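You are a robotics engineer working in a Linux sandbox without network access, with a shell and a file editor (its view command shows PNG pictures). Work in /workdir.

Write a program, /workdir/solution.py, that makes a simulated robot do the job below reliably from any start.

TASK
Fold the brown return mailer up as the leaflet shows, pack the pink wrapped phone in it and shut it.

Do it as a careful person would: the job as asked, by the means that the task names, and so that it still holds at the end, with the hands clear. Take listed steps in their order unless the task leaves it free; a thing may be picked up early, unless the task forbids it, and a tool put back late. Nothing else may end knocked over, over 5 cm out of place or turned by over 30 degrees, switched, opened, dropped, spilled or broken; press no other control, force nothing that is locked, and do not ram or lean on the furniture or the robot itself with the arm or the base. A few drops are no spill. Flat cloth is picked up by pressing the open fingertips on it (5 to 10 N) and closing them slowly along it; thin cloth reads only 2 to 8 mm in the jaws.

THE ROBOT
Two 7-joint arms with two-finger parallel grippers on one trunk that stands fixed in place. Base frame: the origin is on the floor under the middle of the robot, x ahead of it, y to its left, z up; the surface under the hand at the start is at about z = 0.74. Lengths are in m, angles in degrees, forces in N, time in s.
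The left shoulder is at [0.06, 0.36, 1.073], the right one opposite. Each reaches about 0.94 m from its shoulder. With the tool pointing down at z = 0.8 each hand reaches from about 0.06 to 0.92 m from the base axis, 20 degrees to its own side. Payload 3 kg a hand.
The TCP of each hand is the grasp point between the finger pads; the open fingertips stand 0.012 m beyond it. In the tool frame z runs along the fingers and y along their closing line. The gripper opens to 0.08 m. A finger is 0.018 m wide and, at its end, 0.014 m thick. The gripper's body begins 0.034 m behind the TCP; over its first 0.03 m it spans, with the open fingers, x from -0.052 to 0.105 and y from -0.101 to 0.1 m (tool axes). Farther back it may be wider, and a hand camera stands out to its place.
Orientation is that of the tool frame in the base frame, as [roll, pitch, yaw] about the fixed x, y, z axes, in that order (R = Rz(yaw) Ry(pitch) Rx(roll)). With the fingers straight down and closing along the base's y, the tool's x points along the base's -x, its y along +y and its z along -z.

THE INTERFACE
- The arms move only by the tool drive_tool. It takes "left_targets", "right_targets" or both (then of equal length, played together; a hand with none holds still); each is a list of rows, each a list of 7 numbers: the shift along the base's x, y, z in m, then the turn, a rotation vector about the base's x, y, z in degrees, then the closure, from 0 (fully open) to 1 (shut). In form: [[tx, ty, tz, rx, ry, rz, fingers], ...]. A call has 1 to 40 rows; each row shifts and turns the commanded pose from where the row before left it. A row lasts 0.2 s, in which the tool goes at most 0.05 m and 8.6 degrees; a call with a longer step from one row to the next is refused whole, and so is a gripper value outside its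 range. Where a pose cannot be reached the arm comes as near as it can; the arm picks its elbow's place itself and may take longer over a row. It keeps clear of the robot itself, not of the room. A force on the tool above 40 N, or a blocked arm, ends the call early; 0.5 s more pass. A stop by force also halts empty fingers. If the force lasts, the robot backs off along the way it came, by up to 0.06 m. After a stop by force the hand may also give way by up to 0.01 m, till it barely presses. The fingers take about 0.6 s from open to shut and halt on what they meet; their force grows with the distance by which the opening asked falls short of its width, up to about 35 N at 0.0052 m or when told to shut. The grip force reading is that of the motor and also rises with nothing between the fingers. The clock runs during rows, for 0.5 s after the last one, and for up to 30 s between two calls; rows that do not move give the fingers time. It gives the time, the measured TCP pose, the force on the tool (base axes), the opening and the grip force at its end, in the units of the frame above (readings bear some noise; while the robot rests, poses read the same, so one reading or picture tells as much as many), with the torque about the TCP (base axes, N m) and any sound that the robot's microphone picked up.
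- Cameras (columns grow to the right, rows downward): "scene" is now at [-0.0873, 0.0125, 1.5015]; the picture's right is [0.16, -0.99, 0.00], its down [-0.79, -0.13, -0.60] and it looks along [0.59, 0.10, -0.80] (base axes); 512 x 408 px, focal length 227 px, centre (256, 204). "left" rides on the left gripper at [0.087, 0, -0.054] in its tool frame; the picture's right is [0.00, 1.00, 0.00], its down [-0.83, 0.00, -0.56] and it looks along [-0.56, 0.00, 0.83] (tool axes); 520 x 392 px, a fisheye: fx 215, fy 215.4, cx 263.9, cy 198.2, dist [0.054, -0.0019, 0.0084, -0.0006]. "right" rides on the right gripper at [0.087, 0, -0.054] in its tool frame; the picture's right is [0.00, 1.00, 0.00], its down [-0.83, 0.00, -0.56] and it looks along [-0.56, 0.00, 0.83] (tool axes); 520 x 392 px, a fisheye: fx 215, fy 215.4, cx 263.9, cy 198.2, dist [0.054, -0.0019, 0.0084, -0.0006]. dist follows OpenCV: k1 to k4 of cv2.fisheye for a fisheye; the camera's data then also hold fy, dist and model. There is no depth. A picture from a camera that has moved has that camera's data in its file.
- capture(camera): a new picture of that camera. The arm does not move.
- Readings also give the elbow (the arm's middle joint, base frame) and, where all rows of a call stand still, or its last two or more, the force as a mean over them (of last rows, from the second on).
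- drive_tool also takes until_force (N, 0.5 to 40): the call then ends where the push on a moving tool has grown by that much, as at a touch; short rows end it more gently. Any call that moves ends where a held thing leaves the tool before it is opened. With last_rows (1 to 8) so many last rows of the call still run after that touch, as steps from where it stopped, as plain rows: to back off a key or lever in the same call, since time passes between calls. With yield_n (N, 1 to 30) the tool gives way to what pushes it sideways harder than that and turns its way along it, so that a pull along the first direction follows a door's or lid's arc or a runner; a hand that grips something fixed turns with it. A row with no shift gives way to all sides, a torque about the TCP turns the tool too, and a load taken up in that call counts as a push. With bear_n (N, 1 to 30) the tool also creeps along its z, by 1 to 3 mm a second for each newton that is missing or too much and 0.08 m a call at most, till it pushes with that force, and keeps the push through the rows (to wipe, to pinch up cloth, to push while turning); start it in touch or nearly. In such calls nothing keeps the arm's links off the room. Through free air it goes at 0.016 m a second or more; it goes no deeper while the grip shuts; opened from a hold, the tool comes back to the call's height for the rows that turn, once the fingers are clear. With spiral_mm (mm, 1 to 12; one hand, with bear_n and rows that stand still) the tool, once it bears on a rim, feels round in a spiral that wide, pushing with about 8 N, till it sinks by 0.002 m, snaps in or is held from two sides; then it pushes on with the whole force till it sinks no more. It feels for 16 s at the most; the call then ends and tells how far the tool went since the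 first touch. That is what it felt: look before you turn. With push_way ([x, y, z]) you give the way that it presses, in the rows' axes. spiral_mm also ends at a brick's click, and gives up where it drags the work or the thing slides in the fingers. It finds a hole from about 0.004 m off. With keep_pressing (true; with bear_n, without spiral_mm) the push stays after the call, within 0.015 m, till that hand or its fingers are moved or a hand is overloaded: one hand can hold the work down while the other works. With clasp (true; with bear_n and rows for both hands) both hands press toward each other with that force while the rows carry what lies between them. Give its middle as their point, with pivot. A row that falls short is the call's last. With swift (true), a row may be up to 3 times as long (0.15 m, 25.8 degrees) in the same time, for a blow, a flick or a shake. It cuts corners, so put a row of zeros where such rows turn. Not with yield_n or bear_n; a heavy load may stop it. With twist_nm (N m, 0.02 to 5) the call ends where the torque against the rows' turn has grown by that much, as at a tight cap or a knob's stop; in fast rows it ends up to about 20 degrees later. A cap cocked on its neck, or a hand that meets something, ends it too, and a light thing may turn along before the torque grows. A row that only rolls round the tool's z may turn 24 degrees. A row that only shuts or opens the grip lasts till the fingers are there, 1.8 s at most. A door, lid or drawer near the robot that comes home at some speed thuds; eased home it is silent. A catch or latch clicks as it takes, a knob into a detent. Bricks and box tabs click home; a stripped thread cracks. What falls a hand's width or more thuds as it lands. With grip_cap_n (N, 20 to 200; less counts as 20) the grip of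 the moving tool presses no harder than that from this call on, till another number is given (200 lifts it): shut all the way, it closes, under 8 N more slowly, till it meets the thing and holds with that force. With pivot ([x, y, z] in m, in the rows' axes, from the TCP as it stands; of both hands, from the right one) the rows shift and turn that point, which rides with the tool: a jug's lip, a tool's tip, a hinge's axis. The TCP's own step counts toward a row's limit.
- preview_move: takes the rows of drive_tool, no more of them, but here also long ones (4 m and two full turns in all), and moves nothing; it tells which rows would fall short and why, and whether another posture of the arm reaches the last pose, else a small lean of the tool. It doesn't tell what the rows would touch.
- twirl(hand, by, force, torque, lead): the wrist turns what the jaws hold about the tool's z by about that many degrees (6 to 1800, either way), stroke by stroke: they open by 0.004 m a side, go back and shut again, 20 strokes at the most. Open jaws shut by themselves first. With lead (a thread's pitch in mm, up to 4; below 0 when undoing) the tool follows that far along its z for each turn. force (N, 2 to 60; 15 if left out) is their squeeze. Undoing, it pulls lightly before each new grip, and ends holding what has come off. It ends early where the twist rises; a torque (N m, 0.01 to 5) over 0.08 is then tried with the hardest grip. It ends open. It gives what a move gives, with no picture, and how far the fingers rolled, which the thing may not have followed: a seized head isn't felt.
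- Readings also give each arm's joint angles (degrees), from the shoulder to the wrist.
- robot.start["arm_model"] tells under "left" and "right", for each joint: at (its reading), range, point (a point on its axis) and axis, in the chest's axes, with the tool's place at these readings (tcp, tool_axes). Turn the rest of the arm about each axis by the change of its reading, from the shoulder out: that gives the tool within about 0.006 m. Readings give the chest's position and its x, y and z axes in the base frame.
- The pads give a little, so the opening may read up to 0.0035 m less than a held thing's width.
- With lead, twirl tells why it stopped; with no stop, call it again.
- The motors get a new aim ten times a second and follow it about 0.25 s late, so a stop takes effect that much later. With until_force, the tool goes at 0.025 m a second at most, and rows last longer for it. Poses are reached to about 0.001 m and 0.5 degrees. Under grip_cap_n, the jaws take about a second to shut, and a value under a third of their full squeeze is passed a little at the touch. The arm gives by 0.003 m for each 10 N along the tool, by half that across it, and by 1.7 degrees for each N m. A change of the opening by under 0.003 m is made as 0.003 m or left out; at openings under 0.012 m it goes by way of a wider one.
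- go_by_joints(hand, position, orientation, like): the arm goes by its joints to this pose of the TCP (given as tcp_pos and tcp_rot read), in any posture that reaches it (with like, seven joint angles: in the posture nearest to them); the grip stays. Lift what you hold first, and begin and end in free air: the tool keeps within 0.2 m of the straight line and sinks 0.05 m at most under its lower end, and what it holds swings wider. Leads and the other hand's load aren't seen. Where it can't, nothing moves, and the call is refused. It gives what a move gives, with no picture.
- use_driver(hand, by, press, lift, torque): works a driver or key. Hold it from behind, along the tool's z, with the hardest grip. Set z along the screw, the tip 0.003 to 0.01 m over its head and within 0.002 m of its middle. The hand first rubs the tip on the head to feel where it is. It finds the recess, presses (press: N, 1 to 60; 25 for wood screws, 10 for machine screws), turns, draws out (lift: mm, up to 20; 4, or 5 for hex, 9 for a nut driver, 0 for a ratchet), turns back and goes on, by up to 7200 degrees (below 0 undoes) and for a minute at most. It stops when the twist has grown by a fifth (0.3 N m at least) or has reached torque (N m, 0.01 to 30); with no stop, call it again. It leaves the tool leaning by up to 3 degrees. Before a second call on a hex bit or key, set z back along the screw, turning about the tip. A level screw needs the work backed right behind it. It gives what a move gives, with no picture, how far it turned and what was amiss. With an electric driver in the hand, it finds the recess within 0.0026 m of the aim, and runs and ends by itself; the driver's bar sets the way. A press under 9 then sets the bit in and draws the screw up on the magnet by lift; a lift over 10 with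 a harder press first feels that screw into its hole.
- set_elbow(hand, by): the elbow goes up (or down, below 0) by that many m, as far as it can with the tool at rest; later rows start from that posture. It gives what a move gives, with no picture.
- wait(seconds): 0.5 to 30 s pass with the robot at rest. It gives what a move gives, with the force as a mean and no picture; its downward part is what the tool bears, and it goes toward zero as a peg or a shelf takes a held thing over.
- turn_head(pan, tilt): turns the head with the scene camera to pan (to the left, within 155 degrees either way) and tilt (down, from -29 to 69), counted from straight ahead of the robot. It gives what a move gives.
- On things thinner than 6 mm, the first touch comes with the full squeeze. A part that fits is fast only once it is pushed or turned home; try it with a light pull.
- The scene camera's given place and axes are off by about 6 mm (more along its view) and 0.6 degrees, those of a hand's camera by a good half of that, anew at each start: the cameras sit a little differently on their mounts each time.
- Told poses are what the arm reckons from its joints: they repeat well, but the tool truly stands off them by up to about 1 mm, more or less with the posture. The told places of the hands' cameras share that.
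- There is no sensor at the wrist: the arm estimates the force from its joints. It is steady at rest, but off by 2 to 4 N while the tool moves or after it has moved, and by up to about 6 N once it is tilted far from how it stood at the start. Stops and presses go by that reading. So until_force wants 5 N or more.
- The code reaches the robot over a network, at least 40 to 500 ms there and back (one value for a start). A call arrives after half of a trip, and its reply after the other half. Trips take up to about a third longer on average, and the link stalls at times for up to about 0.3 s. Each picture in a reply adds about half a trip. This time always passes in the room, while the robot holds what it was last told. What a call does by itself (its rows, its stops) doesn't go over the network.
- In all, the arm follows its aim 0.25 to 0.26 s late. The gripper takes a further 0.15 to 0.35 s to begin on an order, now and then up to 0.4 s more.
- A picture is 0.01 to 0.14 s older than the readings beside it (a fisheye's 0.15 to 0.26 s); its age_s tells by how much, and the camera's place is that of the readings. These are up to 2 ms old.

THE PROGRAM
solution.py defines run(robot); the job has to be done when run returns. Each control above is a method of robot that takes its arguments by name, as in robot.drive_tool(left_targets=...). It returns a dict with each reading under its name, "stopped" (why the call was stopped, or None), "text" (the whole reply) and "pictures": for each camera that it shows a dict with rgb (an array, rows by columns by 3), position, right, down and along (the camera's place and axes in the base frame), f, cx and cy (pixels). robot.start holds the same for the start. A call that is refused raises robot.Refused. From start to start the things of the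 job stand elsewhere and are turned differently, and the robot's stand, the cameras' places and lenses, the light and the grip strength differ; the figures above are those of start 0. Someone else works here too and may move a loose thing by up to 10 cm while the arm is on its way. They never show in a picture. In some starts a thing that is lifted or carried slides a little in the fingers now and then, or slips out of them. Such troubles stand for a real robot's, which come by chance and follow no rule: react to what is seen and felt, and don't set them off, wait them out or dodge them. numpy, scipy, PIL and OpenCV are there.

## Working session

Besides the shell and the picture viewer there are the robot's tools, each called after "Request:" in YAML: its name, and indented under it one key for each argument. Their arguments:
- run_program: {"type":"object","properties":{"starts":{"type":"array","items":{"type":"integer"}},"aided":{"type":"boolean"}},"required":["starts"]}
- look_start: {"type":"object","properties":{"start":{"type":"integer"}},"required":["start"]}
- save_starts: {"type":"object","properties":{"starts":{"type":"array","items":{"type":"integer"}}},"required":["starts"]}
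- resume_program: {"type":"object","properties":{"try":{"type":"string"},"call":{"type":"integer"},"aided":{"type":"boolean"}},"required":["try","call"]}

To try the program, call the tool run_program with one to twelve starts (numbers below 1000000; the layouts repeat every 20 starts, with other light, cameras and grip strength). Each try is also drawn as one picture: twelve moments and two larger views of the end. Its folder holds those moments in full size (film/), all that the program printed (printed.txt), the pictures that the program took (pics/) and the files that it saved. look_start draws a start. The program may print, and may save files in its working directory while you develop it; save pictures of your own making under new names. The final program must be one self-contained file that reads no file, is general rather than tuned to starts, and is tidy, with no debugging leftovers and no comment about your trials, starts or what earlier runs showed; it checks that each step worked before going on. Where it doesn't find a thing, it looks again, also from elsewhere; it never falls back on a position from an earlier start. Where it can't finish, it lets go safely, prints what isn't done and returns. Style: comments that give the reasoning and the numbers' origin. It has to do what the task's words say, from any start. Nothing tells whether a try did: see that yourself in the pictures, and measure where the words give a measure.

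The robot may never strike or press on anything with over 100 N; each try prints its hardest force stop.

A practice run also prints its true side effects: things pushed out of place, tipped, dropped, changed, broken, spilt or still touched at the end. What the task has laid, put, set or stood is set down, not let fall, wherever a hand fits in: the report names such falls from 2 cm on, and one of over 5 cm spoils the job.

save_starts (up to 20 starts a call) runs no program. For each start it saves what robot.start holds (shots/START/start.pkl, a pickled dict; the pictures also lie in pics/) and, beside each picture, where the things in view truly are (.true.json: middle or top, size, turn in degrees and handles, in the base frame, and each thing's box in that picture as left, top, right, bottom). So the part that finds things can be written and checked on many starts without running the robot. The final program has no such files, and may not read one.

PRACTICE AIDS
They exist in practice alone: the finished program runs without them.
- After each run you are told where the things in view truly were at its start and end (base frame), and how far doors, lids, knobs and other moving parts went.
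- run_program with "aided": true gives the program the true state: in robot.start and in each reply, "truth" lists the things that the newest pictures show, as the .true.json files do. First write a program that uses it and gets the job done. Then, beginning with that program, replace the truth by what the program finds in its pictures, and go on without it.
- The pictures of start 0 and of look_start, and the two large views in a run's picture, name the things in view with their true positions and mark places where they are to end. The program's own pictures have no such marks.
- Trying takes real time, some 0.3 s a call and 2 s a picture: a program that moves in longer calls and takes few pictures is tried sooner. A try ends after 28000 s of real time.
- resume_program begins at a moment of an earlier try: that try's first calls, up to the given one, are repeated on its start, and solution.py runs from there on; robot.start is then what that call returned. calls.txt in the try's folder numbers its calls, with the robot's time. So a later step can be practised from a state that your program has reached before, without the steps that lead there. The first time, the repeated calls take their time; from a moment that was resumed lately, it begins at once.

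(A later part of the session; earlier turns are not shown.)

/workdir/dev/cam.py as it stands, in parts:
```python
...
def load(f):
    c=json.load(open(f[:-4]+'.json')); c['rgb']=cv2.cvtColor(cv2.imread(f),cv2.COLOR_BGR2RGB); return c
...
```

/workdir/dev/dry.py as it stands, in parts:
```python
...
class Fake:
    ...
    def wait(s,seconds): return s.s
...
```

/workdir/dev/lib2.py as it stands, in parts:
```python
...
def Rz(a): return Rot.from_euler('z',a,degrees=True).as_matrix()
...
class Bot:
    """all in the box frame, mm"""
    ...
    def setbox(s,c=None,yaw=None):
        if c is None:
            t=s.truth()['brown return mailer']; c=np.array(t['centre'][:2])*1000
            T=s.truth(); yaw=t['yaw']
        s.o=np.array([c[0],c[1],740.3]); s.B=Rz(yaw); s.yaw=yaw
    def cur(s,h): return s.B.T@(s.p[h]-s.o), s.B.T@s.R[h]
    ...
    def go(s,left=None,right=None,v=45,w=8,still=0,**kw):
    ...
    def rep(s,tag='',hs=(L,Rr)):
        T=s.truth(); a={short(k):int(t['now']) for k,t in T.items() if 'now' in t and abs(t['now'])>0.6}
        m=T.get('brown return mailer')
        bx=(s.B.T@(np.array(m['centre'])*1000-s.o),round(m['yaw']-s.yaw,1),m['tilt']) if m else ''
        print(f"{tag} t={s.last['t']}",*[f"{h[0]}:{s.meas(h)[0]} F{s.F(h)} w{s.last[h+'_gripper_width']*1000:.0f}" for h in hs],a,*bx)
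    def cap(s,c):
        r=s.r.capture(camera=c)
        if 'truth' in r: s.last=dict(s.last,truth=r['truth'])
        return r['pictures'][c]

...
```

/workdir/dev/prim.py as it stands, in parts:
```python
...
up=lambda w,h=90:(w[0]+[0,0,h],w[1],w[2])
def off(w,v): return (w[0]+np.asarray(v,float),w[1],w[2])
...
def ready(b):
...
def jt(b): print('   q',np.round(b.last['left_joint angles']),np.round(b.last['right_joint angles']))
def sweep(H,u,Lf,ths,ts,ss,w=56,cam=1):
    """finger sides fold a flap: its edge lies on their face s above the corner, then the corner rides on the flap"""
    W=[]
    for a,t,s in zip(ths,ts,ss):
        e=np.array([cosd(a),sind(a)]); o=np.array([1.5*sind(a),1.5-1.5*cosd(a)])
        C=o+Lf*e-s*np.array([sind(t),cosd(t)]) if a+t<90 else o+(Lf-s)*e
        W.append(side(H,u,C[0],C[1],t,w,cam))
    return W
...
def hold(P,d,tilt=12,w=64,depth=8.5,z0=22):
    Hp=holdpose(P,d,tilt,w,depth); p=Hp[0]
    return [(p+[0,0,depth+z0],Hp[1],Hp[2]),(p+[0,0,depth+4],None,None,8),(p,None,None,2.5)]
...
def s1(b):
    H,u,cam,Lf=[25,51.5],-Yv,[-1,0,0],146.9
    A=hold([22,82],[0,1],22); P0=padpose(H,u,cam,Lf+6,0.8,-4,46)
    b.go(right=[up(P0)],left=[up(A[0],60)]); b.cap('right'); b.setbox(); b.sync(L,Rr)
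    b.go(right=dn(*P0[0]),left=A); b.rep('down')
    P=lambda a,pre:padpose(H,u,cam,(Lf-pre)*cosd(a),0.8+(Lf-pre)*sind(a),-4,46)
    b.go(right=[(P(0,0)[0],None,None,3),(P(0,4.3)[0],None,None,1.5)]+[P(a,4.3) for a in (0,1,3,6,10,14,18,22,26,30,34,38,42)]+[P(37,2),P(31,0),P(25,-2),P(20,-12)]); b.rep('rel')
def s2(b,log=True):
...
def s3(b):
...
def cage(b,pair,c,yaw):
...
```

```bash
cd /workdir; cat dev/prim.py; cat dev/e33.py; cat runs/051_start17/printed.txt | tail -30; cat runs/051_start17/calls.txt
```

```text
Z=np.array([0,0,1.])
def Rflap(u,t,cam):
    """closing line along u (outward), tilted by t so that the outer finger is higher; camera toward cam"""
    u=np.asarray(u,float); return toolR(-Z*cosd(t)+u*sind(t),cam)
def G(w): return float(np.clip(1-w/80,0,1))
def onehand(H,u,cam,Lf,top=65,depth=3.5,gap=4,dth=6,push=0.6,slide=0.6):
    """H: point on the hinge line (z=0). returns approach pose and rows"""
    H=np.array([H[0],H[1],0.]); u=np.array([u[0],u[1],0.])
    def pose(A,B):
        d=A-B; t=np.degrees(np.arctan2(d[1],d[0])); w=np.hypot(*d)-14
        e=d/np.hypot(*d); m=A-e*w/2
        R=Rflap(u,t,cam); return (H+u*m[0]+Z*m[1]-R[:,2]*12.4,R,G(w))
    A0=Lf+gap; B0=A0-93.9; zB=3-depth; zA=zB-1.6
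    W=[pose(np.array([A0,zA]),np.array([B0,zB]))]
    n=3
    for i in range(1,n+1): W.append(pose(np.array([A0-(gap+1.5)*i/n,zA]),np.array([B0+(gap+1.5)*i/n,zB])))
    B1=B0+gap+1.5
    for i,a in enumerate(np.arange(dth,top+0.1,dth)):
        k=min(i+1,6)
        W.append(pose(np.array([Lf*cosd(a)-1.5-push*k,zA+Lf*sind(a)+min(a,20)/20*(depth-1)]),np.array([B1+slide*k,zB])))
    # the jaws lag the arm by about a row
    W=[(p,R,W[min(i+1,len(W)-1)][2] if i else g) for i,(p,R,g) in enumerate(W)]
    return W
def pose_now(b):
    m=b.truth()['brown return mailer']; return b.B.T@(np.array(m['centre'])*1000-b.o),m['yaw']-b.yaw
def padpose(H,u,cam,U,z,t=-3,w=80):
    """outer finger's toe at distance U outside the hinge point H, height z"""
    u=np.array([u[0],u[1],0.]); R=Rflap(u,t,cam); e=u*cosd(t)+Z*sind(t)
    return (np.array([H[0],H[1],0.])+u*U+Z*z-e*w/2-R[:,2]*12.4,R,G(w))
def strut(H,u,cam,Lf,pre,top,z0=0.4,dth=6,gap=5,dwell=2):
    W=[padpose(H,u,cam,Lf+gap,z0)]
    W+=[padpose(H,u,cam,Lf+gap-(gap+pre)*k/3,z0) for k in (1,2,3)]+[padpose(H,u,cam,Lf-pre,z0)]*dwell
    for a in np.arange(dth,top+.1,dth):
        r=Lf-pre*np.interp(a,[0,20,60],[1,1,0.3]); W.append(padpose(H,u,cam,r*cosd(a),z0+r*sind(a)))
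    return W
def brief(b): return {k:round(v) for k,v in angs(b).items() if abs(v)>1.5}
def strutB(H,u,cam,Lf,pre,top,depth=2.5,dth=6,gap=5,dwell=2):
    """outer pad lifts the edge while the inner finger's heel rides on the parent panel"""
    def P(U,z): return padpose(H,u,cam,U,z,np.degrees(np.arcsin((z-3+depth)/94)))
    z0=-depth+0.6
    W=[P(Lf+gap,z0)]+[P(Lf+gap-(gap+pre)*k/3,z0) for k in (1,2,3)]+[P(Lf-pre,z0)]*dwell
    for a in np.arange(dth,top+.1,dth):
        r=Lf-pre*np.interp(a,[0,20,60],[1,1.1,0.4]); W.append(P(r*cosd(a),z0+(Lf-pre*np.interp(a,[0,20,60],[0,0,.4]))*sind(a)))
    return W
def holdpose(P,d,tilt=15,w=56,depth=9):
    """two fingertips pressed on the card at P; the hand leans toward d (camera side)"""
    d=np.array([d[0],d[1],0.]); R=toolR(-Z*cosd(tilt)-d*sind(tilt),d)
    return (at([P[0],P[1],3-depth],R,[9,0,12.4]),R,G(w))
up=lambda w,h=90:(w[0]+[0,0,h],w[1],w[2])
def off(w,v): return (w[0]+np.asarray(v,float),w[1],w[2])
def side(H,u,U,z,t=0,w=56,cam=1):
    """fingers side by side along the hinge; their inner lower corner at U outside the hinge, height z; hand leans outward by t"""
    u=np.array([u[0],u[1],0.]); R=toolR(-Z*cosd(t)-u*sind(t),cam*u)
    return (np.array([H[0],H[1],0.])+u*U+Z*z-R@[-9*cam,0,12.4],R,G(w))
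def prise(H,u,Lf,Fr,Fn,top,dth=6,w=56,cam=1,z0=-0.3,ch=0.7,gap=5,dwell=2):
    W=[side(H,u,Lf+gap,z0,-2,w,cam)]
    W+=[side(H,u,Lf+gap-(gap+ch*Fr)*k/3,z0,-2,w,cam) for k in (1,2,3)]; W+=W[-1:]*dwell
    for a in np.arange(dth,top+.1,dth):
        fn=Fn*np.interp(a,[0,11,60],[0,1,1.3]); fu=-Fr*cosd(a)-fn*sind(a); fz=-Fr*sind(a)+fn*cosd(a)
        W.append(side(H,u,Lf*cosd(a)+ch*fu,1+Lf*sind(a)+0.33*fz,-2,w,cam))
    return W
def ready(b):
    if type(b.r).__name__=="Fake": return
    Y=np.array([0,1.,0])
    for h,s in ((L,1),(Rr,-1)):
        R=toolR(-Z*cosd(20)+s*Y*sind(20),s*Y); R=toolR(-Z*cosd(20)-s*Y*sind(-20)*-1,s*Y) if 0 else toolR(-Z*cosd(20)+s*Y*sind(20),s*Y)
        b.last=b.r.go_by_joints(hand=h,position=[0.46,0.15*s,0.92],orientation=[float(x) for x in Rot.from_matrix(R).as_euler('xyz',degrees=True)],like=[10,10,20,140,-30,48,-38])
        q=b.last[h+'_joint angles']
        b.last=b.r.set_elbow(hand=h,by=-0.05); print(h,np.round(q),b.last[h+'_elbow'])
        b.p[h]=np.array(b.last[h+'_tcp_pos'])*1000; b.R[h]=R
def jt(b): print('   q',np.round(b.last['left_joint angles']),np.round(b.last['right_joint angles']))
def sweep(H,u,Lf,ths,ts,ss,w=56,cam=1):
    """finger sides fold a flap: its edge lies on their face s above the corner, then the corner rides on the flap"""
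    W=[]
    for a,t,s in zip(ths,ts,ss):
        e=np.array([cosd(a),sind(a)]); o=np.array([1.5*sind(a),1.5-1.5*cosd(a)])
        C=o+Lf*e-s*np.array([sind(t),cosd(t)]) if a+t<90 else o+(Lf-s)*e
        W.append(side(H,u,C[0],C[1],t,w,cam))
    return W
def way(b,v): return [float(x) for x in b.B@np.asarray(v,float)]
def carry(b,c,yaw,N=6):
    """both hands, clasping, take the box frame's origin to c and turn it to yaw"""
    d=np.array([c[0],c[1],740.3])-b.o; da=(yaw-b.yaw+180)%360-180
    n=int(max(np.linalg.norm(d)/15,abs(da)/4,1))+1
    rows=[[0,0,0,0,0,0,b.g[L]]]*3+[[*map(float,d/n/1000),0,0,float(da/n),b.g[L]]]*n
    pv=(b.o-np.array(b.last['right_tcp_pos'])*1000)/1000; pv[2]=0
    b.last=b.r.drive_tool(left_targets=rows,right_targets=rows,clasp=True,bear_n=N,pivot=[float(x) for x in pv])
    print(b.last['stopped'],[l for l in b.last['text'].split('\n') if not l.startswith(('t:','left_','right_','chest','head'))])
    b.sync(L,Rr)
    for h in (L,Rr): b.R[h]=Rz(da)@b.R[h]
    b.setbox(c,yaw)
def edgelift(H,u,cam,Lf,angles,pre=3.0,tmax=25):
    """pad on the edge, rolling outward into a ramp as the edge rises"""
    W=[]
    for a in angles:
        h=Lf*sind(a); t=-float(np.clip(4+1.3*h,4,tmax)); r=Lf-pre
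        W.append(padpose(H,u,cam,r*cosd(a),-0.2+h*0.985+1.0,t,56))
    return W
def hold(P,d,tilt=12,w=64,depth=8.5,z0=22):
    Hp=holdpose(P,d,tilt,w,depth); p=Hp[0]
    return [(p+[0,0,depth+z0],Hp[1],Hp[2]),(p+[0,0,depth+4],None,None,8),(p,None,None,2.5)]
Yv=np.array([0,1.,0]); Xv=np.array([1.,0,0])
def lift(b,h,d=50,side=(0,0,0)):
    p=b.cur(h)[0]; return [(p+Z*13,None,None,5),(p+Z*d+side,)]
def s1(b):
    H,u,cam,Lf=[25,51.5],-Yv,[-1,0,0],146.9
    A=hold([22,82],[0,1],22); P0=padpose(H,u,cam,Lf+6,0.8,-4,46)
    b.go(right=[up(P0)],left=[up(A[0],60)]); b.cap('right'); b.setbox(); b.sync(L,Rr)
    b.go(right=dn(*P0[0]),left=A); b.rep('down')
    P=lambda a,pre:padpose(H,u,cam,(Lf-pre)*cosd(a),0.8+(Lf-pre)*sind(a),-4,46)
    b.go(right=[(P(0,0)[0],None,None,3),(P(0,4.3)[0],None,None,1.5)]+[P(a,4.3) for a in (0,1,3,6,10,14,18,22,26,30,34,38,42)]+[P(37,2),P(31,0),P(25,-2),P(20,-12)]); b.rep('rel')
def s2(b,log=True):
    F=[-22,-50.4]; u=-Yv
    T=lambda a:np.interp(a,[22,60,100,140,172],[26,35,35,28,6])
    S=lambda ths:sweep(F,u,44,ths,[T(a) for a in ths],[np.interp(a,[22,45,130,172],[7,6,11,11]) for a in ths],w=70,cam=1)
    r0=S([20])[0]
    b.go(right=[off(r0,u*25+Z*25),off(r0,u*25),(r0[0],None,None,8)]); b.rep('ramp')
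    A2=hold([22,16],[0,1],20,depth=9.5,z0=20)
    b.go(left=lift(b,L,40)+A2); b.rep('press')
    b.go(right=S(list(range(26,141,6)))); b.rep('s140')
    b.go(left=lift(b,L,60,(0,60,0))); b.rep('gone')
    b.go(right=S([144,147,150]),still=3); b.rep('150'); b.last=b.r.wait(seconds=20); b.rep('held')
    b.go(right=S(list(range(144,69,-6)))+[off(S([70])[0],u*20+Z*40)]); b.rep('back'); b.cap('right'); b.rep()
def s3(b):
    Bk=[-15,51.5]; u=Yv
    def S(ths):
        return sweep(Bk,u,183,ths,[np.interp(a,[10,30,90,135,168],[26,45,48,28,10]) for a in ths],[np.interp(a,[10,45,85,135,168],[9,9,14,125,143]) for a in ths],w=70,cam=1)
    r0=S([9])[0]; A=hold([-166,0],[-1,0],22,w=64,depth=9,z0=70)
    b.go(left=[off(r0,u*25+Z*60),off(r0,u*25)],right=[up(A[0],50)]+A); b.rep('ready')
    for a in (25,50,75,100,125,150):
        b.go(left=S([a-20,a-15,a-10,a-5,a] if a>25 else [9,12,16,20,25])); b.rep('b%d'%a)
    b.go(left=S([155,160,164,168]),still=3); b.rep('168')
    b.go(left=S(list(range(160,69,-6)))); b.rep('back'); b.cap('scene'); b.rep()
def cage(b,pair,c,yaw):
    E=[([0,235.3],Yv),([0,-95.4],-Yv)] if pair=='y' else [([186.5,0],Xv),([-186.5,0],-Xv)]
    if (b.B@E[0][1])[1]<0: E=E[::-1]
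    P=lambda U,z:[side(H,u,U,z,0,58,1) for H,u in E]
    l,r=P(8,0.6); b.go(left=[up(l,70)],right=[up(r,70)]); b.sync(L,Rr)
    l2,r2=P(-0.5,0.6)
    b.go(left=dn(*l[0])+[(l2[0],None,None,3)],right=dn(*r[0])+[(r2[0],None,None,3)]); b.rep('caged')
    d=b.B.T@(np.array([c[0],c[1],740.3])-b.o); da=(yaw-b.yaw+180)%360-180
    n=int(max(np.linalg.norm(d)/14,abs(da)/4,1))+1
    T=lambda w,f:(Rz(da*f)@w[0]+d*f,Rz(da*f)@w[1],w[2])
    fs=np.arange(1,n+1)/n
    b.go(left=[T(l2,f) for f in fs]+[T(l2,1),T(l,1),up(T(l,1),70)],right=[T(r2,f) for f in fs]+[T(r2,1),T(r,1),up(T(r,1),70)])
    b.setbox(c,yaw); b.cap('left'); b.rep('slid'); b.setbox()
def run(robot):
    b=Bot(robot); b.setbox(); ready(b)
    cage(b,'y',[472,150],0)
    s1(b); s2(b); b.setbox(); s3(b)
left [ 17.   4.  16. 138. -23.  53. -41.] [0.238, 0.4419, 1.3341]
right [ 20.   3.  12. 138. -22.  53. -41.] [0.2419, -0.4459, 1.33]
caged t=14.0 l:[  0.7 245.1  12.3] F[-1.   1.9 -2.3] w58 r:[   0.6 -104.4   12.5] F[ 0.4 -2.6 -0.3] w58 {} [0.7 1.2 1.7] 0.0 0
   !! ['stopped in row 3 (right hand): the force on the tool passed its limit at 40 N (the readings are from after the stop); the commanded pose is now the measured one']
STOPPED stopped in row 3 (right hand): the force on the tool passed its limit at 40 N (the readings are from after the stop); the commanded pose is now the measured one
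1 2.0 s go_by_joints
2 4.3 s set_elbow
3 6.5 s go_by_joints
4 9.1 s set_elbow
5 11.0 s drive_tool
6 14.0 s drive_tool
7 15.1 s drive_tool
```

View /workdir/start0/pics/000_scene.png

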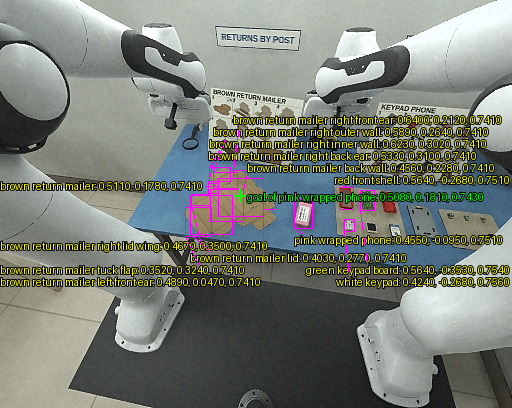

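```bash
cd /workdir; ls runs/051_start17 runs/051_start17/*/ | head -50; ls runs/050_start17; cat runs/050_start17/printed.txt; cat runs/049_start17/printed.txt; ls tmp
```

```text
runs/051_start17:
calls.txt
film
film.png
pics
printed.txt
solution.py

runs/051_start17/film/:
00_0s.png
01_0s.png
02_6s.png
03_6s.png
04_6s.png
05_6s.png
06_14s.png
07_14s.png
08_14s.png
09_14s.png
10_15s.png
11_15s.png

runs/051_start17/pics/:
000_left.json
000_left.png
000_right.json
000_right.png
000_scene.json
000_scene.png
calls.txt
film
film.png
pics
printed.txt
solution.py
left [ 17.   4.  16. 138. -23.  53. -41.] [0.238, 0.4419, 1.3341]
right [ 20.   3.  12. 138. -22.  53. -41.] [0.2419, -0.4459, 1.33]
down t=15.2 l:[22.5 78.1 17.2] F[-4.1 -0.3 21.2] w64 r:[ 24.5 -79.6  14.8] F[ 0.3  1.  -0.4] w46 {} [ 0.3 -1.   1.7] 0.0 0
rel t=20.2 l:[22.8 79.2 17.3] F[-5.2  5.8 22.2] w64 r:[ 24.8 -75.4  68.5] F[ 0.9  0.5 -0.2] w46 {'bwall': 9, 'fwall': 0, 'Rout': 2, 'Lout': 1} [0.7 1.2 9.7] 0.0 9
ramp t=24.3 l:[22.8 79.2 17.3] F[-4.4  4.2 21.7] w64 r:[ -22.6 -102.7   15.8] F[ 1.   0.3 -1.1] w70 {'bwall': 9, 'fwall': 0, 'Rout': 2, 'Lout': 1} [0.7 1.2 9.7] 0.0 9
press t=27.7 l:[22.2 11.1 16.9] F[-2.8  1.9 24.3] w64 r:[ -22.7 -103.    14.7] F[ 1.7 -2.1 -5.2] w70 {'fwall': 18, 'bwall': 9, 'Rout': 1, 'Lout': 1} [0.4 2.2 0.7] 0.0 0
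s40 t=29.1 l:[22.2 11.1 16.9] F[-2.8  1.4 24.4] w64 r:[-22.4 -96.   28.9] F[-0.4 -3.7 -4.6] w70 {'fwall': 38, 'bwall': 9, 'Rout': 1, 'Lout': 1} [0.4 2.2 0.7] 0.0 0
s60 t=30.4 l:[22.2 11.1 16.9] F[-3.7  3.1 24.7] w64 r:[-21.8 -85.7  37.7] F[-0.7 -3.5 -2.9] w70 {'fwall': 57, 'bwall': 9, 'Rout': 1, 'Lout': 1} [0.4 2.2 0.7] 0.0 0
s80 t=31.9 l:[22.2 11.1 16.9] F[-2.8  1.7 24.3] w64 r:[-22.7 -72.8  41.7] F[ 0.4 -3.7 -1.7] w70 {'fwall': 77, 'bwall': 9, 'Rout': 1, 'Lout': 1} [0.4 2.2 0.7] 0.0 0
s100 t=33.2 l:[22.2 11.1 16.9] F[-2.6  1.7 24.3] w64 r:[-22.2 -60.8  41.9] F[ 0.3 -4.5  0.2] w70 {'fwall': 97, 'bwall': 9, 'Rout': 1, 'Lout': 1} [0.4 2.2 0.7] 0.0 0
s120 t=34.6 l:[22.3 11.1 16.9] F[-2.8  1.7 24.5] w64 r:[-22.1 -49.7  38.5] F[ 1.5 -5.1 -1.2] w70 {'fwall': 116, 'bwall': 9, 'Rout': 1, 'Lout': 1} [0.4 2.2 0.7] 0.0 0
s140 t=36.0 l:[22.3 11.1 16.9] F[-2.1  1.3 23.9] w64 r:[-22.  -39.7  33. ] F[ 0.4 -3.7  4. ] w70 {'fwall': 135, 'bwall': 9, 'Lfear': -1, 'Rfear': -1} [0.4 2.2 0.7] 0.0 0
gone t=37.6 l:[21.5 71.4 68.5] F[-0.1 -0.9  0.4] w64 r:[-21.9 -38.9  33. ] F[ 0.6 -1.3  4.5] w70 {'fwall': 135, 'bwall': 9, 'Lfear': -1, 'Rfear': -1} [0.4 2.2 0.7] 0.0 0
172 t=40.1 l:[22.1 72.  68.6] F[-0.9 -1.   0.2] w64 r:[-22.5 -24.8  31.2] F[-1.1 -3.2 28. ] w70 {'fwall': 146, 'bwall': 9, 'Lfear': -20, 'Lout': 0, 'Rfear': -20} [-0.1 10.4  0.7] 0.0 0
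back t=43.7 l:[22.5 72.1 68.3] F[-1.8 -1.6 -0.1] w64 r:[-21.7 -98.3  80.1] F[ 0.3  1.5 -0.8] w70 {'bwall': 9, 'fwall': 81, 'Lfear': -7, 'Rfear': -7} [-0.  24.   1.7] 0.0 0
 t=43.7 l:[22.5 72.1 68.3] F[-1.8 -1.6 -0.1] w64 r:[-21.7 -98.3  80.1] F[ 0.3  1.5 -0.8] w70 {'bwall': 9, 'fwall': 81, 'Lfear': -7, 'Rfear': -7} [-0.  24.   1.7] 0.0 0
ready t=50.6 l:[-15.  267.   28.1] F[-0.2 -0.7  1.1] w70 r:[-163.4    0.9   14.7] F[ 2.1 -6.7 15.4] w63 {'Linn': -5, 'Ltop': -6, 'Lout': -4, 'Lfear': -7, 'fwall': 81, 'bwall': 9} [-1.5  1.6  6.7] 1.0 4
b25 t=52.2 l:[-15.4 226.6  75.5] F[-0.8  0.3  1.8] w70 r:[-163.6    0.9   14.5] F[ 2.3 -7.2 15.4] w63 {'Linn': -5, 'Ltop': -6, 'Lout': -5, 'Lfear': -7, 'lid': 1, 'bwall': 16, 'fwall': 81} [-2.5  1.3 11.7] 0.0 5
b50 t=53.8 l:[-14.8 178.9 135.7] F[-1.9  0.7  1.7] w70 r:[-164.1    1.2   14.1] F[ 1.  -5.4 12.6] w64 {'tuck': 1, 'Linn': -3, 'Ltop': -5, 'Lout': -6, 'Lfear': -7, 'lid': 9, 'bwall': 31, 'fwall': 81} [-5.2 -6.8 20.7] -2.0 7
b75 t=55.4 l:[-16.  112.  167.7] F[-1.2 -1.7  0.7] w70 r:[-165.5    1.6   13.8] F[-2.8 -4.5 11.9] w64 {'Lout': -7, 'Linn': 1, 'tuck': 1, 'Lfear': -7, 'lid': 10, 'bwall': 34, 'fwall': 81} [-38.9 -61.   33.7] -24.0 21
b100 t=57.0 l:[-15.6  45.2 138.8] F[-0.2  2.1  3.4] w70 r:[-165.9    1.9   14.1] F[-4.  -5.3 10.6] w64 {'Lout': 0, 'tuck': 2, 'lid': 10, 'Lfear': -7, 'bwall': 34, 'fwall': 81} [ -86.1 -101.6   17.7] -48.0 26
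b125 t=58.6 l:[-15.5  20.6  74. ] F[-0.4 -0.7  1. ] w70 r:[-166.9    1.7   13.1] F[-6.7 -4.   7.9] w64 {'Lwing': 2, 'Lfear': -7, 'tuck': 1, 'lid': 2, 'bwall': 18, 'fwall': 80} [-149.5 -119.9  -21.3] -71.0 34
b150 t=60.2 l:[-15.3  22.5  36.2] F[-1.1  1.8  1.1] w70 r:[-166.5    2.    13.5] F[-5.  -3.9  8.3] w64 {'Lout': -1, 'Lfear': -7, 'bwall': 14, 'tuck': 1, 'fwall': 88} [-170.6 -119.1  -29.3] -77.0 27
168 t=62.2 l:[-15.   23.8  22.5] F[ 0.2  1.1 -0.7] w70 r:[-166.2    1.9   13.6] F[-4.7 -5.   9.4] w64 {'Lout': -2, 'Lwing': -1, 'Lfear': -7, 'bwall': 14, 'tuck': 1, 'fwall': 95} [-173.8 -119.   -31.3] -78.0 27
back t=66.0 l:[-15.6 126.5 163.6] F[ 1.  -2.   2.4] w70 r:[-166.2    1.9   13.4] F[-4.6 -5.2 10. ] w64 {'Lout': -2, 'Lfear': -7, 'Lwing': 1, 'bwall': 15, 'fwall': 90, 'tuck': 1} [-170.9 -118.1  -36.3] -78.0 32
 t=66.0 l:[-15.6 126.5 163.6] F[ 1.  -2.   2.4] w70 r:[-166.2    1.9   13.4] F[-4.6 -5.2 10. ] w64 {'Lout': -2, 'Lfear': -7, 'Lwing': 1, 'bwall': 15, 'fwall': 90, 'tuck': 1} [-170.9 -118.1  -36.3] -78.0 33
left [ 16.   3.  16. 138. -22.  52. -42.] [0.24, 0.4429, 1.3331]
right [ 20.   3.  12. 138. -22.  52. -42.] [0.2409, -0.4459, 1.331]
down t=15.2 l:[22.7 78.7 17.2] F[-6.7  2.8 23. ] w64 r:[ 24.  -78.8  14.5] F[-2.  -1.4  9.2] w46 {} [ 0.3 -1.   1.7] 0.0 0
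30 t=19.5 l:[23.3 79.9 17.1] F[-4.2  5.8 22. ] w64 r:[ 24.3 -35.3 111.7] F[  0.9 -11.3   6.8] w47 {'bwall': 38, 'fwall': 7, 'Rout': 2, 'Lout': 2} [ 1.6 12.  33.7] 0.0 39
rel t=20.9 l:[23.3 79.8 17.1] F[-4.5  5.2 22. ] w64 r:[ 24.1 -75.2  68.9] F[ 1.4 -0.  -0.3] w46 {'bwall': 10, 'Rout': 2, 'Lout': 2} [ 0.7  1.2 10.7] 0.0 10
ramp t=24.9 l:[23.3 79.8 17.1] F[-4.1  5.1 21.9] w64 r:[ -23.2 -101.8   16.1] F[ 1.5  0.2 -1.4] w70 {'bwall': 10, 'Rout': 2, 'Lout': 2} [ 0.7  1.2 10.7] 0.0 10
press t=29.1 l:[ 22.6 -21.4  16.5] F[-4.6  1.5 17.8] w64 r:[ -22.7 -102.4   15. ] F[ 1.7 -2.1 -5.8] w70 {'fwall': 18, 'Rout': 1, 'bwall': 10, 'Lout': 1} [1.3 2.5 0.7] 0.0 0
s35 t=30.3 l:[ 22.7 -21.4  16.5] F[-3.9  1.2 17.2] w64 r:[-22.8 -98.5  24.1] F[ 0.3 -2.9 -5.3] w70 {'fwall': 31, 'Rout': 1, 'bwall': 10, 'Lout': 1} [1.3 2.5 0.7] 0.0 0
s50 t=31.5 l:[ 22.7 -21.4  16.5] F[-4.2  1.7 17.5] w64 r:[-22.7 -91.3  33.5] F[ 0.2 -5.2 -2.3] w70 {'fwall': 46, 'Rout': 1, 'bwall': 10, 'Lout': 1} [1.3 2.5 0.7] 0.0 0
s65 t=32.7 l:[ 22.6 -21.3  16.5] F[-3.6  0.9 17.1] w64 r:[-22.8 -81.8  40.7] F[ 1.4 -4.7 -0.3] w70 {'fwall': 61, 'Rout': 1, 'bwall': 10, 'Lout': 1} [1.3 2.5 0.7] 0.0 0
   ## hands 8 bbox fing row 2
s76 t=33.9 l:[ 22.6 -21.3  16.5] F[-4.4  1.6 17.8] w64 r:[-22.6 -75.6  42.3] F[ 0.4 -4.6 -1.6] w70 {'fwall': 71, 'Rout': 1, 'bwall': 10, 'Lout': 1} [1.3 2.5 0.7] 0.0 0
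rel t=35.5 l:[ 22.6 -21.3  16.5] F[-4.3  1.8 17.8] w64 r:[-23.3 -99.3  22.3] F[ 1.4  1.2 -0.4] w70 {'fwall': 33, 'Rout': 1, 'bwall': 10, 'Lout': 1} [1.3 2.5 0.7] 0.0 0
hold t=38.7 l:[22.7 39.9 16.3] F[-4.5  2.1 21.6] w64 r:[-23.1 -99.4  22.4] F[ 1.5  0.9 -1.1] w70 {'fwall': 33, 'bwall': 10, 'Rout': 1, 'Lout': 1} [1.3 2.5 0.7] 0.0 0
s50 t=40.1 l:[22.9 39.8 16.3] F[-4.1  2.1 21.6] w64 r:[-22.4 -90.8  35. ] F[ 1.  -2.9 -0.7] w70 {'fwall': 47, 'bwall': 10, 'Rout': 1, 'Lout': 1} [1.3 2.5 0.7] 0.0 0
s70 t=41.5 l:[23.  39.9 16.3] F[-4.2  2.3 22.2] w64 r:[-22.4 -78.5  43.2] F[ 0.9 -5.1 -0.7] w70 {'fwall': 66, 'bwall': 10, 'Rout': 1, 'Lout': 1} [1.3 2.5 1.7] 0.0 0
s90 t=42.9 l:[23.  40.9 17.8] F[-5.8  5.  25.1] w64 r:[-22.7 -66.2  45.6] F[ 1.1 -4.7 -2.5] w70 {'fwall': 61, 'bwall': 11, 'Rout': 2, 'Lout': 2} [ 1.   3.5 10.7] 0.0 11
s110 t=44.3 l:[23.3 42.4 19.6] F[-8.   9.4 29.9] w64 r:[-22.4 -58.5  41.5] F[ -1.2 -18.3  -3.9] w70 {'fwall': 57, 'bwall': 15, 'Rout': 2, 'Lout': 2} [ 1.4  5.7 14.7] -1.0 16
s130 t=45.9 l:[24.9 48.1 18.3] F[-1.8 20.7 26.3] w64 r:[-22.2 -52.5  36.8] F[ -2.1 -33.6   0.6] w70 {'fwall': 62, 'bwall': 14, 'Rout': 2, 'Lout': 2} [ 2.8 11.3 12.7] -1.0 13
   !! ['stopped in row 3 (right hand): the force on the tool passed its limit at 45 N (the readings are from after the stop); the commanded pose is now the measured one']
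STOPPED stopped in row 3 (right hand): the force on the tool passed its limit at 45 N (the readings are from after the stop); the commanded pose is now the measured one
a.png
b.png
g.py
g2.py
g3.py
geo.py
m.py
mont.png
mont.py
o.py
p.sh
```

View /workdir/runs/051_start17/film.png

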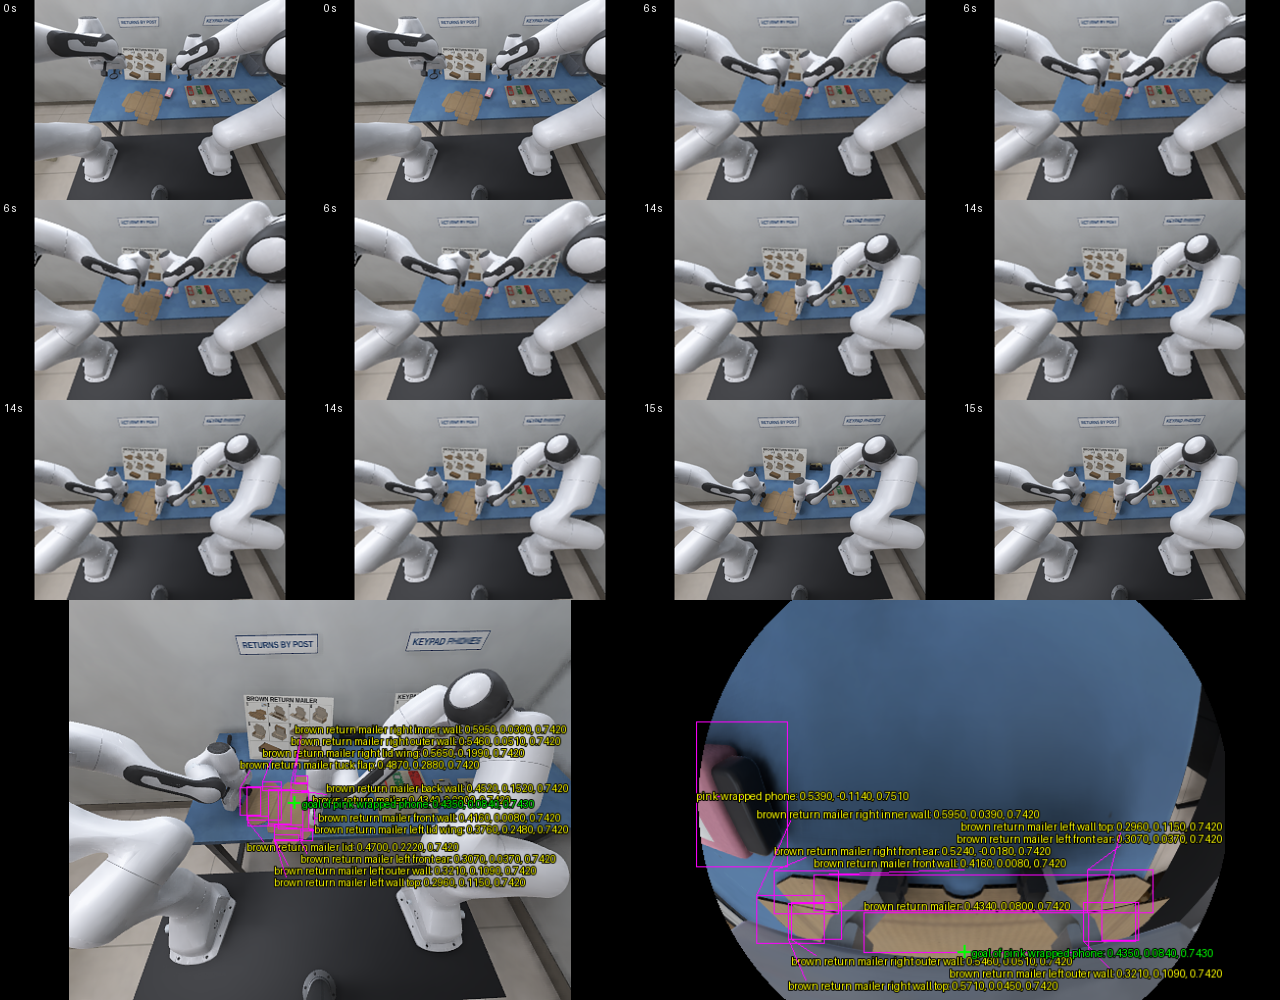

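```bash
cd /workdir; cat dev/fk.py; cat dev/dry.py; cat dev/cam.py; cat tmp/m.py; python3 -c "
import pickle
s=pickle.load(open('shots/17/start.pkl','rb'))
print(s.keys())
for h in ('left','right'):
    print(s['arm_model'][h])
"
```

```text
import pickle, numpy as np
from scipy.spatial.transform import Rotation as Rot
np.set_printoptions(precision=3,suppress=True,linewidth=200)
S=pickle.load(open('/workdir/shots/16/start.pkl','rb'))
AM=S['arm_model']; CH=np.array([0,0,1.073])
def fk(h,q):
    m=AM[h]; R=np.eye(3); t=np.zeros(3); P=[];A=[]
    for i in range(7):
        p=R@m['point'][i]+t; a=R@m['axis'][i]; P.append(p); A.append(a)
        D=Rot.from_rotvec(a*np.radians(q[i]-m['at'][i])).as_matrix(); R=D@R; t=D@(t-p)+p
    return np.array(P)+CH,np.array(A),R@m['tcp']+t+CH,R@np.array(m['tool_axes']).T
if __name__=='__main__':
    for h in AM: print(h,AM[h]['axis'],AM[h]['tcp'],AM[h]['tool_axes'])
    for h,q in (('left',[-6.6, 25.0, -0.6, 140.4, 43.6, 21.4, -137.5]),('right',[50.3, 60.6, 4.3, 69.6, -9.1, 54.5, 57.4])):
        P,A,t,R=fk(h,q); print(h); print(np.hstack([P,A])); print(t); print(R)
def ik(h,p,R,q0,fix=None,it=60):
    q=np.array(q0,float)
    for _ in range(it):
        P,A,t,Rc=fk(h,q); e=np.r_[p-t,Rot.from_matrix(R@Rc.T).as_rotvec()*0.3]
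        J=np.vstack([np.cross(A,t-P).T,A.T*0.3])
        if fix is not None: J[:,fix]=0
        dq=J.T@np.linalg.solve(J@J.T+1e-5*np.eye(6),e); q+=np.degrees(dq*min(1,0.3/max(1e-9,abs(dq).max())))
        if np.linalg.norm(e)<1e-5: break
    return q,np.linalg.norm(e)
# dry run of solution.py with a fake robot that just integrates the rows
import sys,pickle,json,numpy as np,importlib.util
from scipy.spatial.transform import Rotation as Rot
n=int(sys.argv[1]); st=pickle.load(open(f'/workdir/shots/{n}/start.pkl','rb'))
T={}
for c in ['scene','left','right']:
    for t in json.load(open(f'/workdir/shots/{n}/pics/000_{c}.true.json'))['things']: T[t['name']]=t
st['truth']=list(T.values())
class Fake:
    class Refused(Exception): pass
    dry=True
    def __init__(s): s.start=st; s.s=dict(st,text='')
    def drive_tool(s,**k):
        s.s=dict(s.s)
        for h in ('left','right'):
            rows=k.get(h+'_targets') or []
            assert len(rows)<=40
            for r in rows:
                lim=3 if k.get('swift') else 1
                assert np.linalg.norm(r[:3])<=0.05*lim and np.linalg.norm(r[3:6])<=24*lim,r
                s.s[h+'_tcp_pos']=list(np.add(s.s[h+'_tcp_pos'],r[:3]))
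                s.s[h+'_tcp_rot']=list((Rot.from_rotvec(r[3:6],degrees=True)*Rot.from_euler('xyz',s.s[h+'_tcp_rot'],degrees=True)).as_euler('xyz',degrees=True))
                s.s[h+'_gripper_width']=0.08*(1-r[6])
        s.s['t']=round(s.s['t']+0.5+0.2*max(len(k.get('left_targets') or []),len(k.get('right_targets') or [])),1)
        return s.s
    def capture(s,camera): return dict(s.s,pictures=st['pictures'])
    def wait(s,seconds): return s.s
sp=importlib.util.spec_from_file_location('s','/workdir/solution.py'); m=importlib.util.module_from_spec(sp); sp.loader.exec_module(m)
m.run(Fake())
import numpy as np, cv2, json
def load(f):
    c=json.load(open(f[:-4]+'.json')); c['rgb']=cv2.cvtColor(cv2.imread(f),cv2.COLOR_BGR2RGB); return c
def project(c,P):
    P=np.asarray(P,float); d=P-np.asarray(c['position'])
    x=d@np.asarray(c['right']); y=d@np.asarray(c['down']); z=d@np.asarray(c['along'])
    if c.get('model')=='fisheye':
        r=np.hypot(x,y); th=np.arctan2(r,z); k=c['dist']; t2=th*th
        td=th*(1+t2*(k[0]+t2*(k[1]+t2*(k[2]+t2*k[3])))); s=td/np.maximum(r,1e-9)
        return np.stack([c['f']*x*s+c['cx'],c['fy']*y*s+c['cy']],-1)
    return np.stack([c['f']*x/z+c['cx'],c['f']*y/z+c['cy']],-1)
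def ortho(c,o,yaw,xr,yr,res,z):
    a=np.radians(yaw); ex=np.array([np.cos(a),np.sin(a),0]); ey=np.array([-np.sin(a),np.cos(a),0])
    X,Y=np.meshgrid(np.arange(xr[0],xr[1],res),np.arange(yr[1],yr[0],-res))
    P=np.array([o[0],o[1],z])+X[...,None]*ex+Y[...,None]*ey
    uv=project(c,P).astype(np.float32)
    return cv2.remap(c['rgb'],uv[...,0],uv[...,1],cv2.INTER_CUBIC)
import sys, cv2, numpy as np
# usage: m.py out cols scale rot files...
out,cols,sc,rot=sys.argv[1],int(sys.argv[2]),float(sys.argv[3]),int(sys.argv[4])
ims=[]
for f in sys.argv[5:]:
    im=cv2.imread(f)
    if rot: im=cv2.rotate(im,cv2.ROTATE_180)
    im=cv2.resize(im,None,fx=sc,fy=sc,interpolation=cv2.INTER_CUBIC if sc>1 else cv2.INTER_AREA)
    cv2.putText(im,f.split('/')[-1][:-4],(3,14),0,0.5,(0,255,255),1)
    ims.append(im)
H=max(i.shape[0] for i in ims); W=max(i.shape[1] for i in ims)
ims=[cv2.copyMakeBorder(i,0,H-i.shape[0],0,W-i.shape[1],0) for i in ims]
while len(ims)%cols: ims.append(np.zeros_like(ims[0]))
cv2.imwrite(out,np.vstack([np.hstack(ims[r:r+cols]) for r in range(0,len(ims),cols)]))
dict_keys(['stopped', 'text', 't', 'left_tcp_pos', 'left_tcp_rot', 'left_ft_force', 'left_wrist_torque', 'left_gripper_width', 'left_grasp_force', 'left_joint angles', 'left_elbow', 'right_tcp_pos', 'right_tcp_rot', 'right_ft_force', 'right_wrist_torque', 'right_gripper_width', 'right_grasp_force', 'right_joint angles', 'right_elbow', 'chest position', 'chest axes', 'head pan, tilt', 'pictures', 'arm_model'])
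{'at': [5.2, -24.61, 7.22, 143.59, 3.46, 60.87, 10.08], 'range': [[-164.0, 164.0], [-99.0, 99.0], [-164.0, 164.0], [6.0, 174.0], [-164.0, 164.0], [-33.0, 179.0], [-209.0, 119.0]], 'point': [[0.06, 0.36, 0.0], [0.06, 0.36, 0.0], [-0.071, 0.3719, 0.2873], [0.0021, 0.3549, 0.3214], [0.371, 0.2842, 0.2065], [0.371, 0.2842, 0.2065], [0.4577, 0.2687, 0.0995]], 'axis': [[0.0, 0.0, -1.0], [0.0905, 0.9959, 0.0], [0.4147, -0.0377, -0.9092], [0.2036, 0.9777, 0.0523], [-0.8601, 0.1531, 0.4865], [0.175, 0.9846, -0.0004], [-0.0003, 0.0004, 1.0]], 'slides': [False, False, False, False, False, False, False], 'tcp': [0.4577, 0.2687, -0.0005], 'tool_axes': [[-1.0, -0.0001, -0.0002], [-0.0001, 1.0, -0.0004], [0.0003, -0.0004, -1.0]]}
{'at': [13.02, -5.33, 5.14, 140.43, 0.67, 44.91, 17.63], 'range': [[-164.0, 164.0], [-99.0, 99.0], [-164.0, 164.0], [6.0, 174.0], [-164.0, 164.0], [-33.0, 179.0], [-209.0, 119.0]], 'point': [[0.06, -0.36, 0.0], [0.06, -0.36, 0.0], [0.0314, -0.3666, 0.3146], [0.1094, -0.341, 0.3223], [0.423, -0.2401, 0.1084], [0.423, -0.2401, 0.1084], [0.5068, -0.2134, 0.0013]], 'axis': [[0.0, 0.0, 1.0], [-0.2253, 0.9743, 0.0], [-0.0905, -0.0209, 0.9957], [-0.3114, 0.9503, -0.0083], [0.6723, 0.2141, -0.7086], [-0.3035, 0.9528, -0.0001], [-0.0006, -0.0003, -1.0]], 'slides': [False, False, False, False, False, False, False], 'tcp': [0.5068, -0.2134, -0.0987], 'tool_axes': [[-1.0, -0.0005, 0.0006], [-0.0005, 1.0, -0.0003], [-0.0006, -0.0003, -1.0]]}
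```

```bash
cd /workdir; cat > dev/e34.py <<'E'
def run(robot):
    b=Bot(robot); b.setbox([426,65],-17)
    l,r=b.cur(L),b.cur(Rr); b.rep('start')
    # commanded = measured here
    T=lambda w,d,da:(Rz(da)@w[0]+np.array(d),Rz(da)@w[1],None)
    for d,da in (([0,4,0],0),([0,14,0],0),([4,14,0],0),([14,14,0],0),([14,14,0],1),([14,14,0],3)):
        b.go(left=[T(l,d,da)],right=[T(r,d,da)]); b.rep(str((d,da))); jt(b)
E
cat dev/lib2.py dev/prim.py dev/e34.py > solution.py
```

```text
(no output)
```

Request:
resume_program:
  try: "051_start17"
  call: 6
  aided: true

```text
start 17: the program ran to its end; ended at 19 s after 6 calls; force stops 0; side effects: return box front is still touched; return box flap is still touched; picture: runs/052_start17/film.png
truly, at the start (base frame, m): brown return mailer middle [0.426, 0.065, 0.741], turned -17.0 degrees; pink wrapped phone middle [0.539, -0.114, 0.751], turned 156.0 degrees; brown return mailer inside top [0.427, 0.068, 0.743], turned -17.0 degrees; red front shell middle [0.564, -0.318, 0.751], turned -90.0 degrees; white keypad middle [0.424, -0.318, 0.756], turned -90.0 degrees; brown return mailer right front ear middle [0.512, -0.038, 0.741], turned to -0.0 degrees (shut 90.0, open 0.0); green keypad board middle [0.564, -0.403, 0.754], turned -90.0 degrees; small display middle [0.424, -0.403, 0.755], turned -90.0 degrees; large parts board middle [0.507, -0.403, 0.746], turned -90.0 degrees; brown return mailer front wall middle [0.405, -0.006, 0.741], turned to 0.0 degrees (shut 90.0, open 0.0); brown return mailer tuck flap middle [0.49, 0.27, 0.741], turned to -0.0 degrees (shut 90.0, open 0.0); brown return mailer right inner wall middle [0.586, 0.016, 0.741], turned to 0.0 degrees (shut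 90.0, open 0.0); brown return mailer right wall top middle [0.562, 0.023, 0.741], turned to 0.0 degrees (shut 90.0, open 0.0); brown return mailer lid middle [0.469, 0.205, 0.741], turned to -0.0 degrees (shut 90.0, open 0.0); brown return mailer right outer wall middle [0.537, 0.03, 0.741], turned to -0.0 degrees (shut 90.0, open 0.0); brown return mailer left lid wing middle [0.376, 0.235, 0.741], turned to 0.0 degrees (shut 90.0, open 0.0)
truly, at the end (base frame, m): brown return mailer middle [0.444, 0.075, 0.742], turned -14.0 degrees; pink wrapped phone middle [0.539, -0.114, 0.751], turned 156.0 degrees; brown return mailer inside top [0.445, 0.079, 0.743], turned -14.0 degrees; brown return mailer tuck flap middle [0.497, 0.283, 0.742], turned to -0.0 degrees (shut 90.0, open 0.0); brown return mailer front wall middle [0.426, 0.003, 0.742], turned to -0.0 degrees (shut 90.0, open 0.0); brown return mailer lid middle [0.48, 0.217, 0.742], turned to 0.0 degrees (shut 90.0, open 0.0); brown return mailer right front ear middle [0.535, -0.023, 0.742], turned to 0.0 degrees (shut 90.0, open 0.0); brown return mailer left front ear middle [0.318, 0.031, 0.742], turned to 0.0 degrees (shut 90.0, open 0.0); brown return mailer left lid wing middle [0.386, 0.242, 0.742], turned to 0.0 degrees (shut 90.0, open 0.0); brown return mailer right lid wing middle [0.575, 0.195, 0.742], turned to 0.0 degrees (shut 90.0, open 0.0); brown return mailer right outer wall middle [0.557, 0.046, 0.742], turned to 0.0 degrees (shut 90.0, open 0.0); brown return mailer left outer wall middle [0.332, 0.103, 0.742], turned to 0.0 degrees (shut 90.0, open 0.0); brown return mailer back wall middle [0.462, 0.147, 0.742], turned to -0.0 degrees (shut 90.0, open 0.0); brown return mailer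 right wall top middle [0.582, 0.04, 0.742], turned to -0.0 degrees (shut 90.0, open 0.0); brown return mailer left wall top middle [0.307, 0.109, 0.742], turned to -0.0 degrees (shut 90.0, open 0.0); brown return mailer right inner wall middle [0.606, 0.034, 0.742], turned to -0.0 degrees (shut 90.0, open 0.0)
truly, parts that move: brown return mailer right front ear turns from 90 (shut) to 0 (open) degrees: -0 at the start, -0 to -0 on the way, 0 at the end; brown return mailer front wall turns from 90 (shut) to 0 (open) degrees: 0 at the start, 0 to 0 on the way, -0 at the end; brown return mailer tuck flap turns from 90 (shut) to 0 (open) degrees: -0 at the start, -0 to -0 on the way, -0 at the end; brown return mailer right inner wall turns from 90 (shut) to 0 (open) degrees: 0 at the start, 0 to 0 on the way, -0 at the end; brown return mailer right wall top turns from 90 (shut) to 0 (open) degrees: 0 at the start, 0 to 0 on the way, -0 at the end; brown return mailer lid turns from 90 (shut) to 0 (open) degrees: -0 at the start, -0 to -0 on the way, 0 at the end; brown return mailer right outer wall turns from 90 (shut) to 0 (open) degrees: -0 at the start, -0 to -0 on the way, 0 at the end; brown return mailer left lid wing turns from 90 (shut) to 0 (open) degrees: 0 at the start, 0 to 0 on the way, 0 at the end
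start t=14.0 l:[  0.7 245.   12.4] F[-1.   1.9 -2.3] w58 r:[   0.5 -104.4   12.5] F[ 0.4 -2.6 -0.3] w58 {} [0.7 1.2 1.7] 0.0 0
([0, 4, 0], 0) t=14.8 l:[  0.6 249.2  12.4] F[-0.6  2.  -1.8] w58 r:[   0.1 -100.6   12.3] F[ 1.  -4.1 -0.5] w58 {} [0.7 4.4 1.7] 0.0 0
   q [-64.  54.  60. 138. -83.  45. -46.] [-20.  50.  55. 133. -76.  41.  21.]
([0, 14, 0], 0) t=15.5 l:[  0.6 258.7  12.4] F[-0.5  0.5 -1.3] w58 r:[  0.4 -90.9  11.8] F[ 0.3 -2.7 -0.7] w58 {} [-0.3 14.6  1.7] 0.0 0
   q [-65.  54.  59. 137. -82.  44. -48.] [-18.  51.  55. 132. -75.  42.  21.]
([4, 14, 0], 0) t=16.3 l:[  4.4 259.   12.3] F[ 1.2  1.4 -0.4] w58 r:[  4.  -90.7  12.3] F[-0.1 -3.3 -0.7] w58 {} [ 3.8 14.8  1.7] 0.0 0
   q [-64.  54.  59. 137. -82.  45. -48.] [-19.  51.  55. 131. -75.  42.  20.]
([14, 14, 0], 0) t=17.1 l:[ 13.9 258.9  12.4] F[ 0.6  2.3 -0.5] w58 r:[ 14.4 -90.5  12.4] F[-0.1 -3.2 -0.3] w58 {} [14.3 14.8  1.7] 0.0 0
   q [-63.  55.  59. 135. -81.  45. -49.] [-19.  52.  55. 130. -74.  42.  18.]
([14, 14, 0], 1) t=17.9 l:[ 10.1 259.2  12.3] F[-0.3  3.4 -0.3] w58 r:[ 16.2 -90.2  12.2] F[ 0.1 -4.1 -0.9] w58 {} [14.3 14.8  1.7] 1.0 0
   q [-64.  55.  60. 136. -82.  46. -47.] [-19.  52.  55. 130. -74.  42.  17.]
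([14, 14, 0], 3) t=18.7 l:[  2.1 258.7  12.2] F[ 1.   2.7 -0.2] w58 r:[ 20.2 -90.3  11.9] F[ 0.7 -6.2  2.5] w58 {} [14.3 14.8  1.7] 3.0 0
   q [-65.  54.  59. 137. -82.  45. -45.] [-19.  52.  55. 130. -74.  42.  15.]
```

```bash
cd /workdir; python3 - <<'E'
s=open('dev/prim.py').read()
s=s.replace("n=int(max(np.linalg.norm(d)/14,abs(da)/4,1))+1\n    T=lambda w,f","n=int(max(np.linalg.norm(d)/4,abs(da)/2,1))+1\n    T=lambda w,f")
i=s.index('def s3(b)'); j=s.index('def cage(')
s=s[:i]+'''def s3(b):
    Bk=[-30,51.5]; u=Yv
    def S(ths):
        return sweep(Bk,u,183,ths,[np.interp(a,[10,30,90,135,160],[26,45,48,28,15]) for a in ths],[np.interp(a,[10,45,85,135,160],[9,9,14,90,95]) for a in ths],w=70,cam=1)
    r0=S([9])[0]; A=hold([-160,0],[-1,0],22,w=72,depth=9.5,z0=70)
    b.go(left=[off(r0,u*25+Z*60),off(r0,u*25)],right=[up(A[0],50)]+A); b.rep('ready')
    for a in (25,50,75,100,125,150):
        b.go(left=S([a-20,a-15,a-10,a-5,a] if a>25 else [9,12,16,20,25])); b.rep('b%d'%a)
    b.go(left=S([153,156]),still=3); b.rep('156'); b.last=b.r.wait(seconds=10)
    b.go(left=S(list(range(150,69,-6)))); b.rep('back'); b.cap('scene'); b.rep()
'''+s[j:]
open('dev/prim.py','w').write(s)
E
cat > dev/e35.py <<'E'
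def run(robot):
    b=Bot(robot); b.setbox(); ready(b)
    cage(b,'y',[472,150],0)
    s1(b); s2(b); b.setbox(); s3(b)
E
cat dev/lib2.py dev/prim.py dev/e35.py > solution.py; python3 dev/dry.py 17 | grep '##'
```

```text
   ## hands 8 bbox body row 10
   ## hands -1 body bbox row 4
   ## hands -4 body bbox row 2
   ## hands -1 body bbox row 0
```

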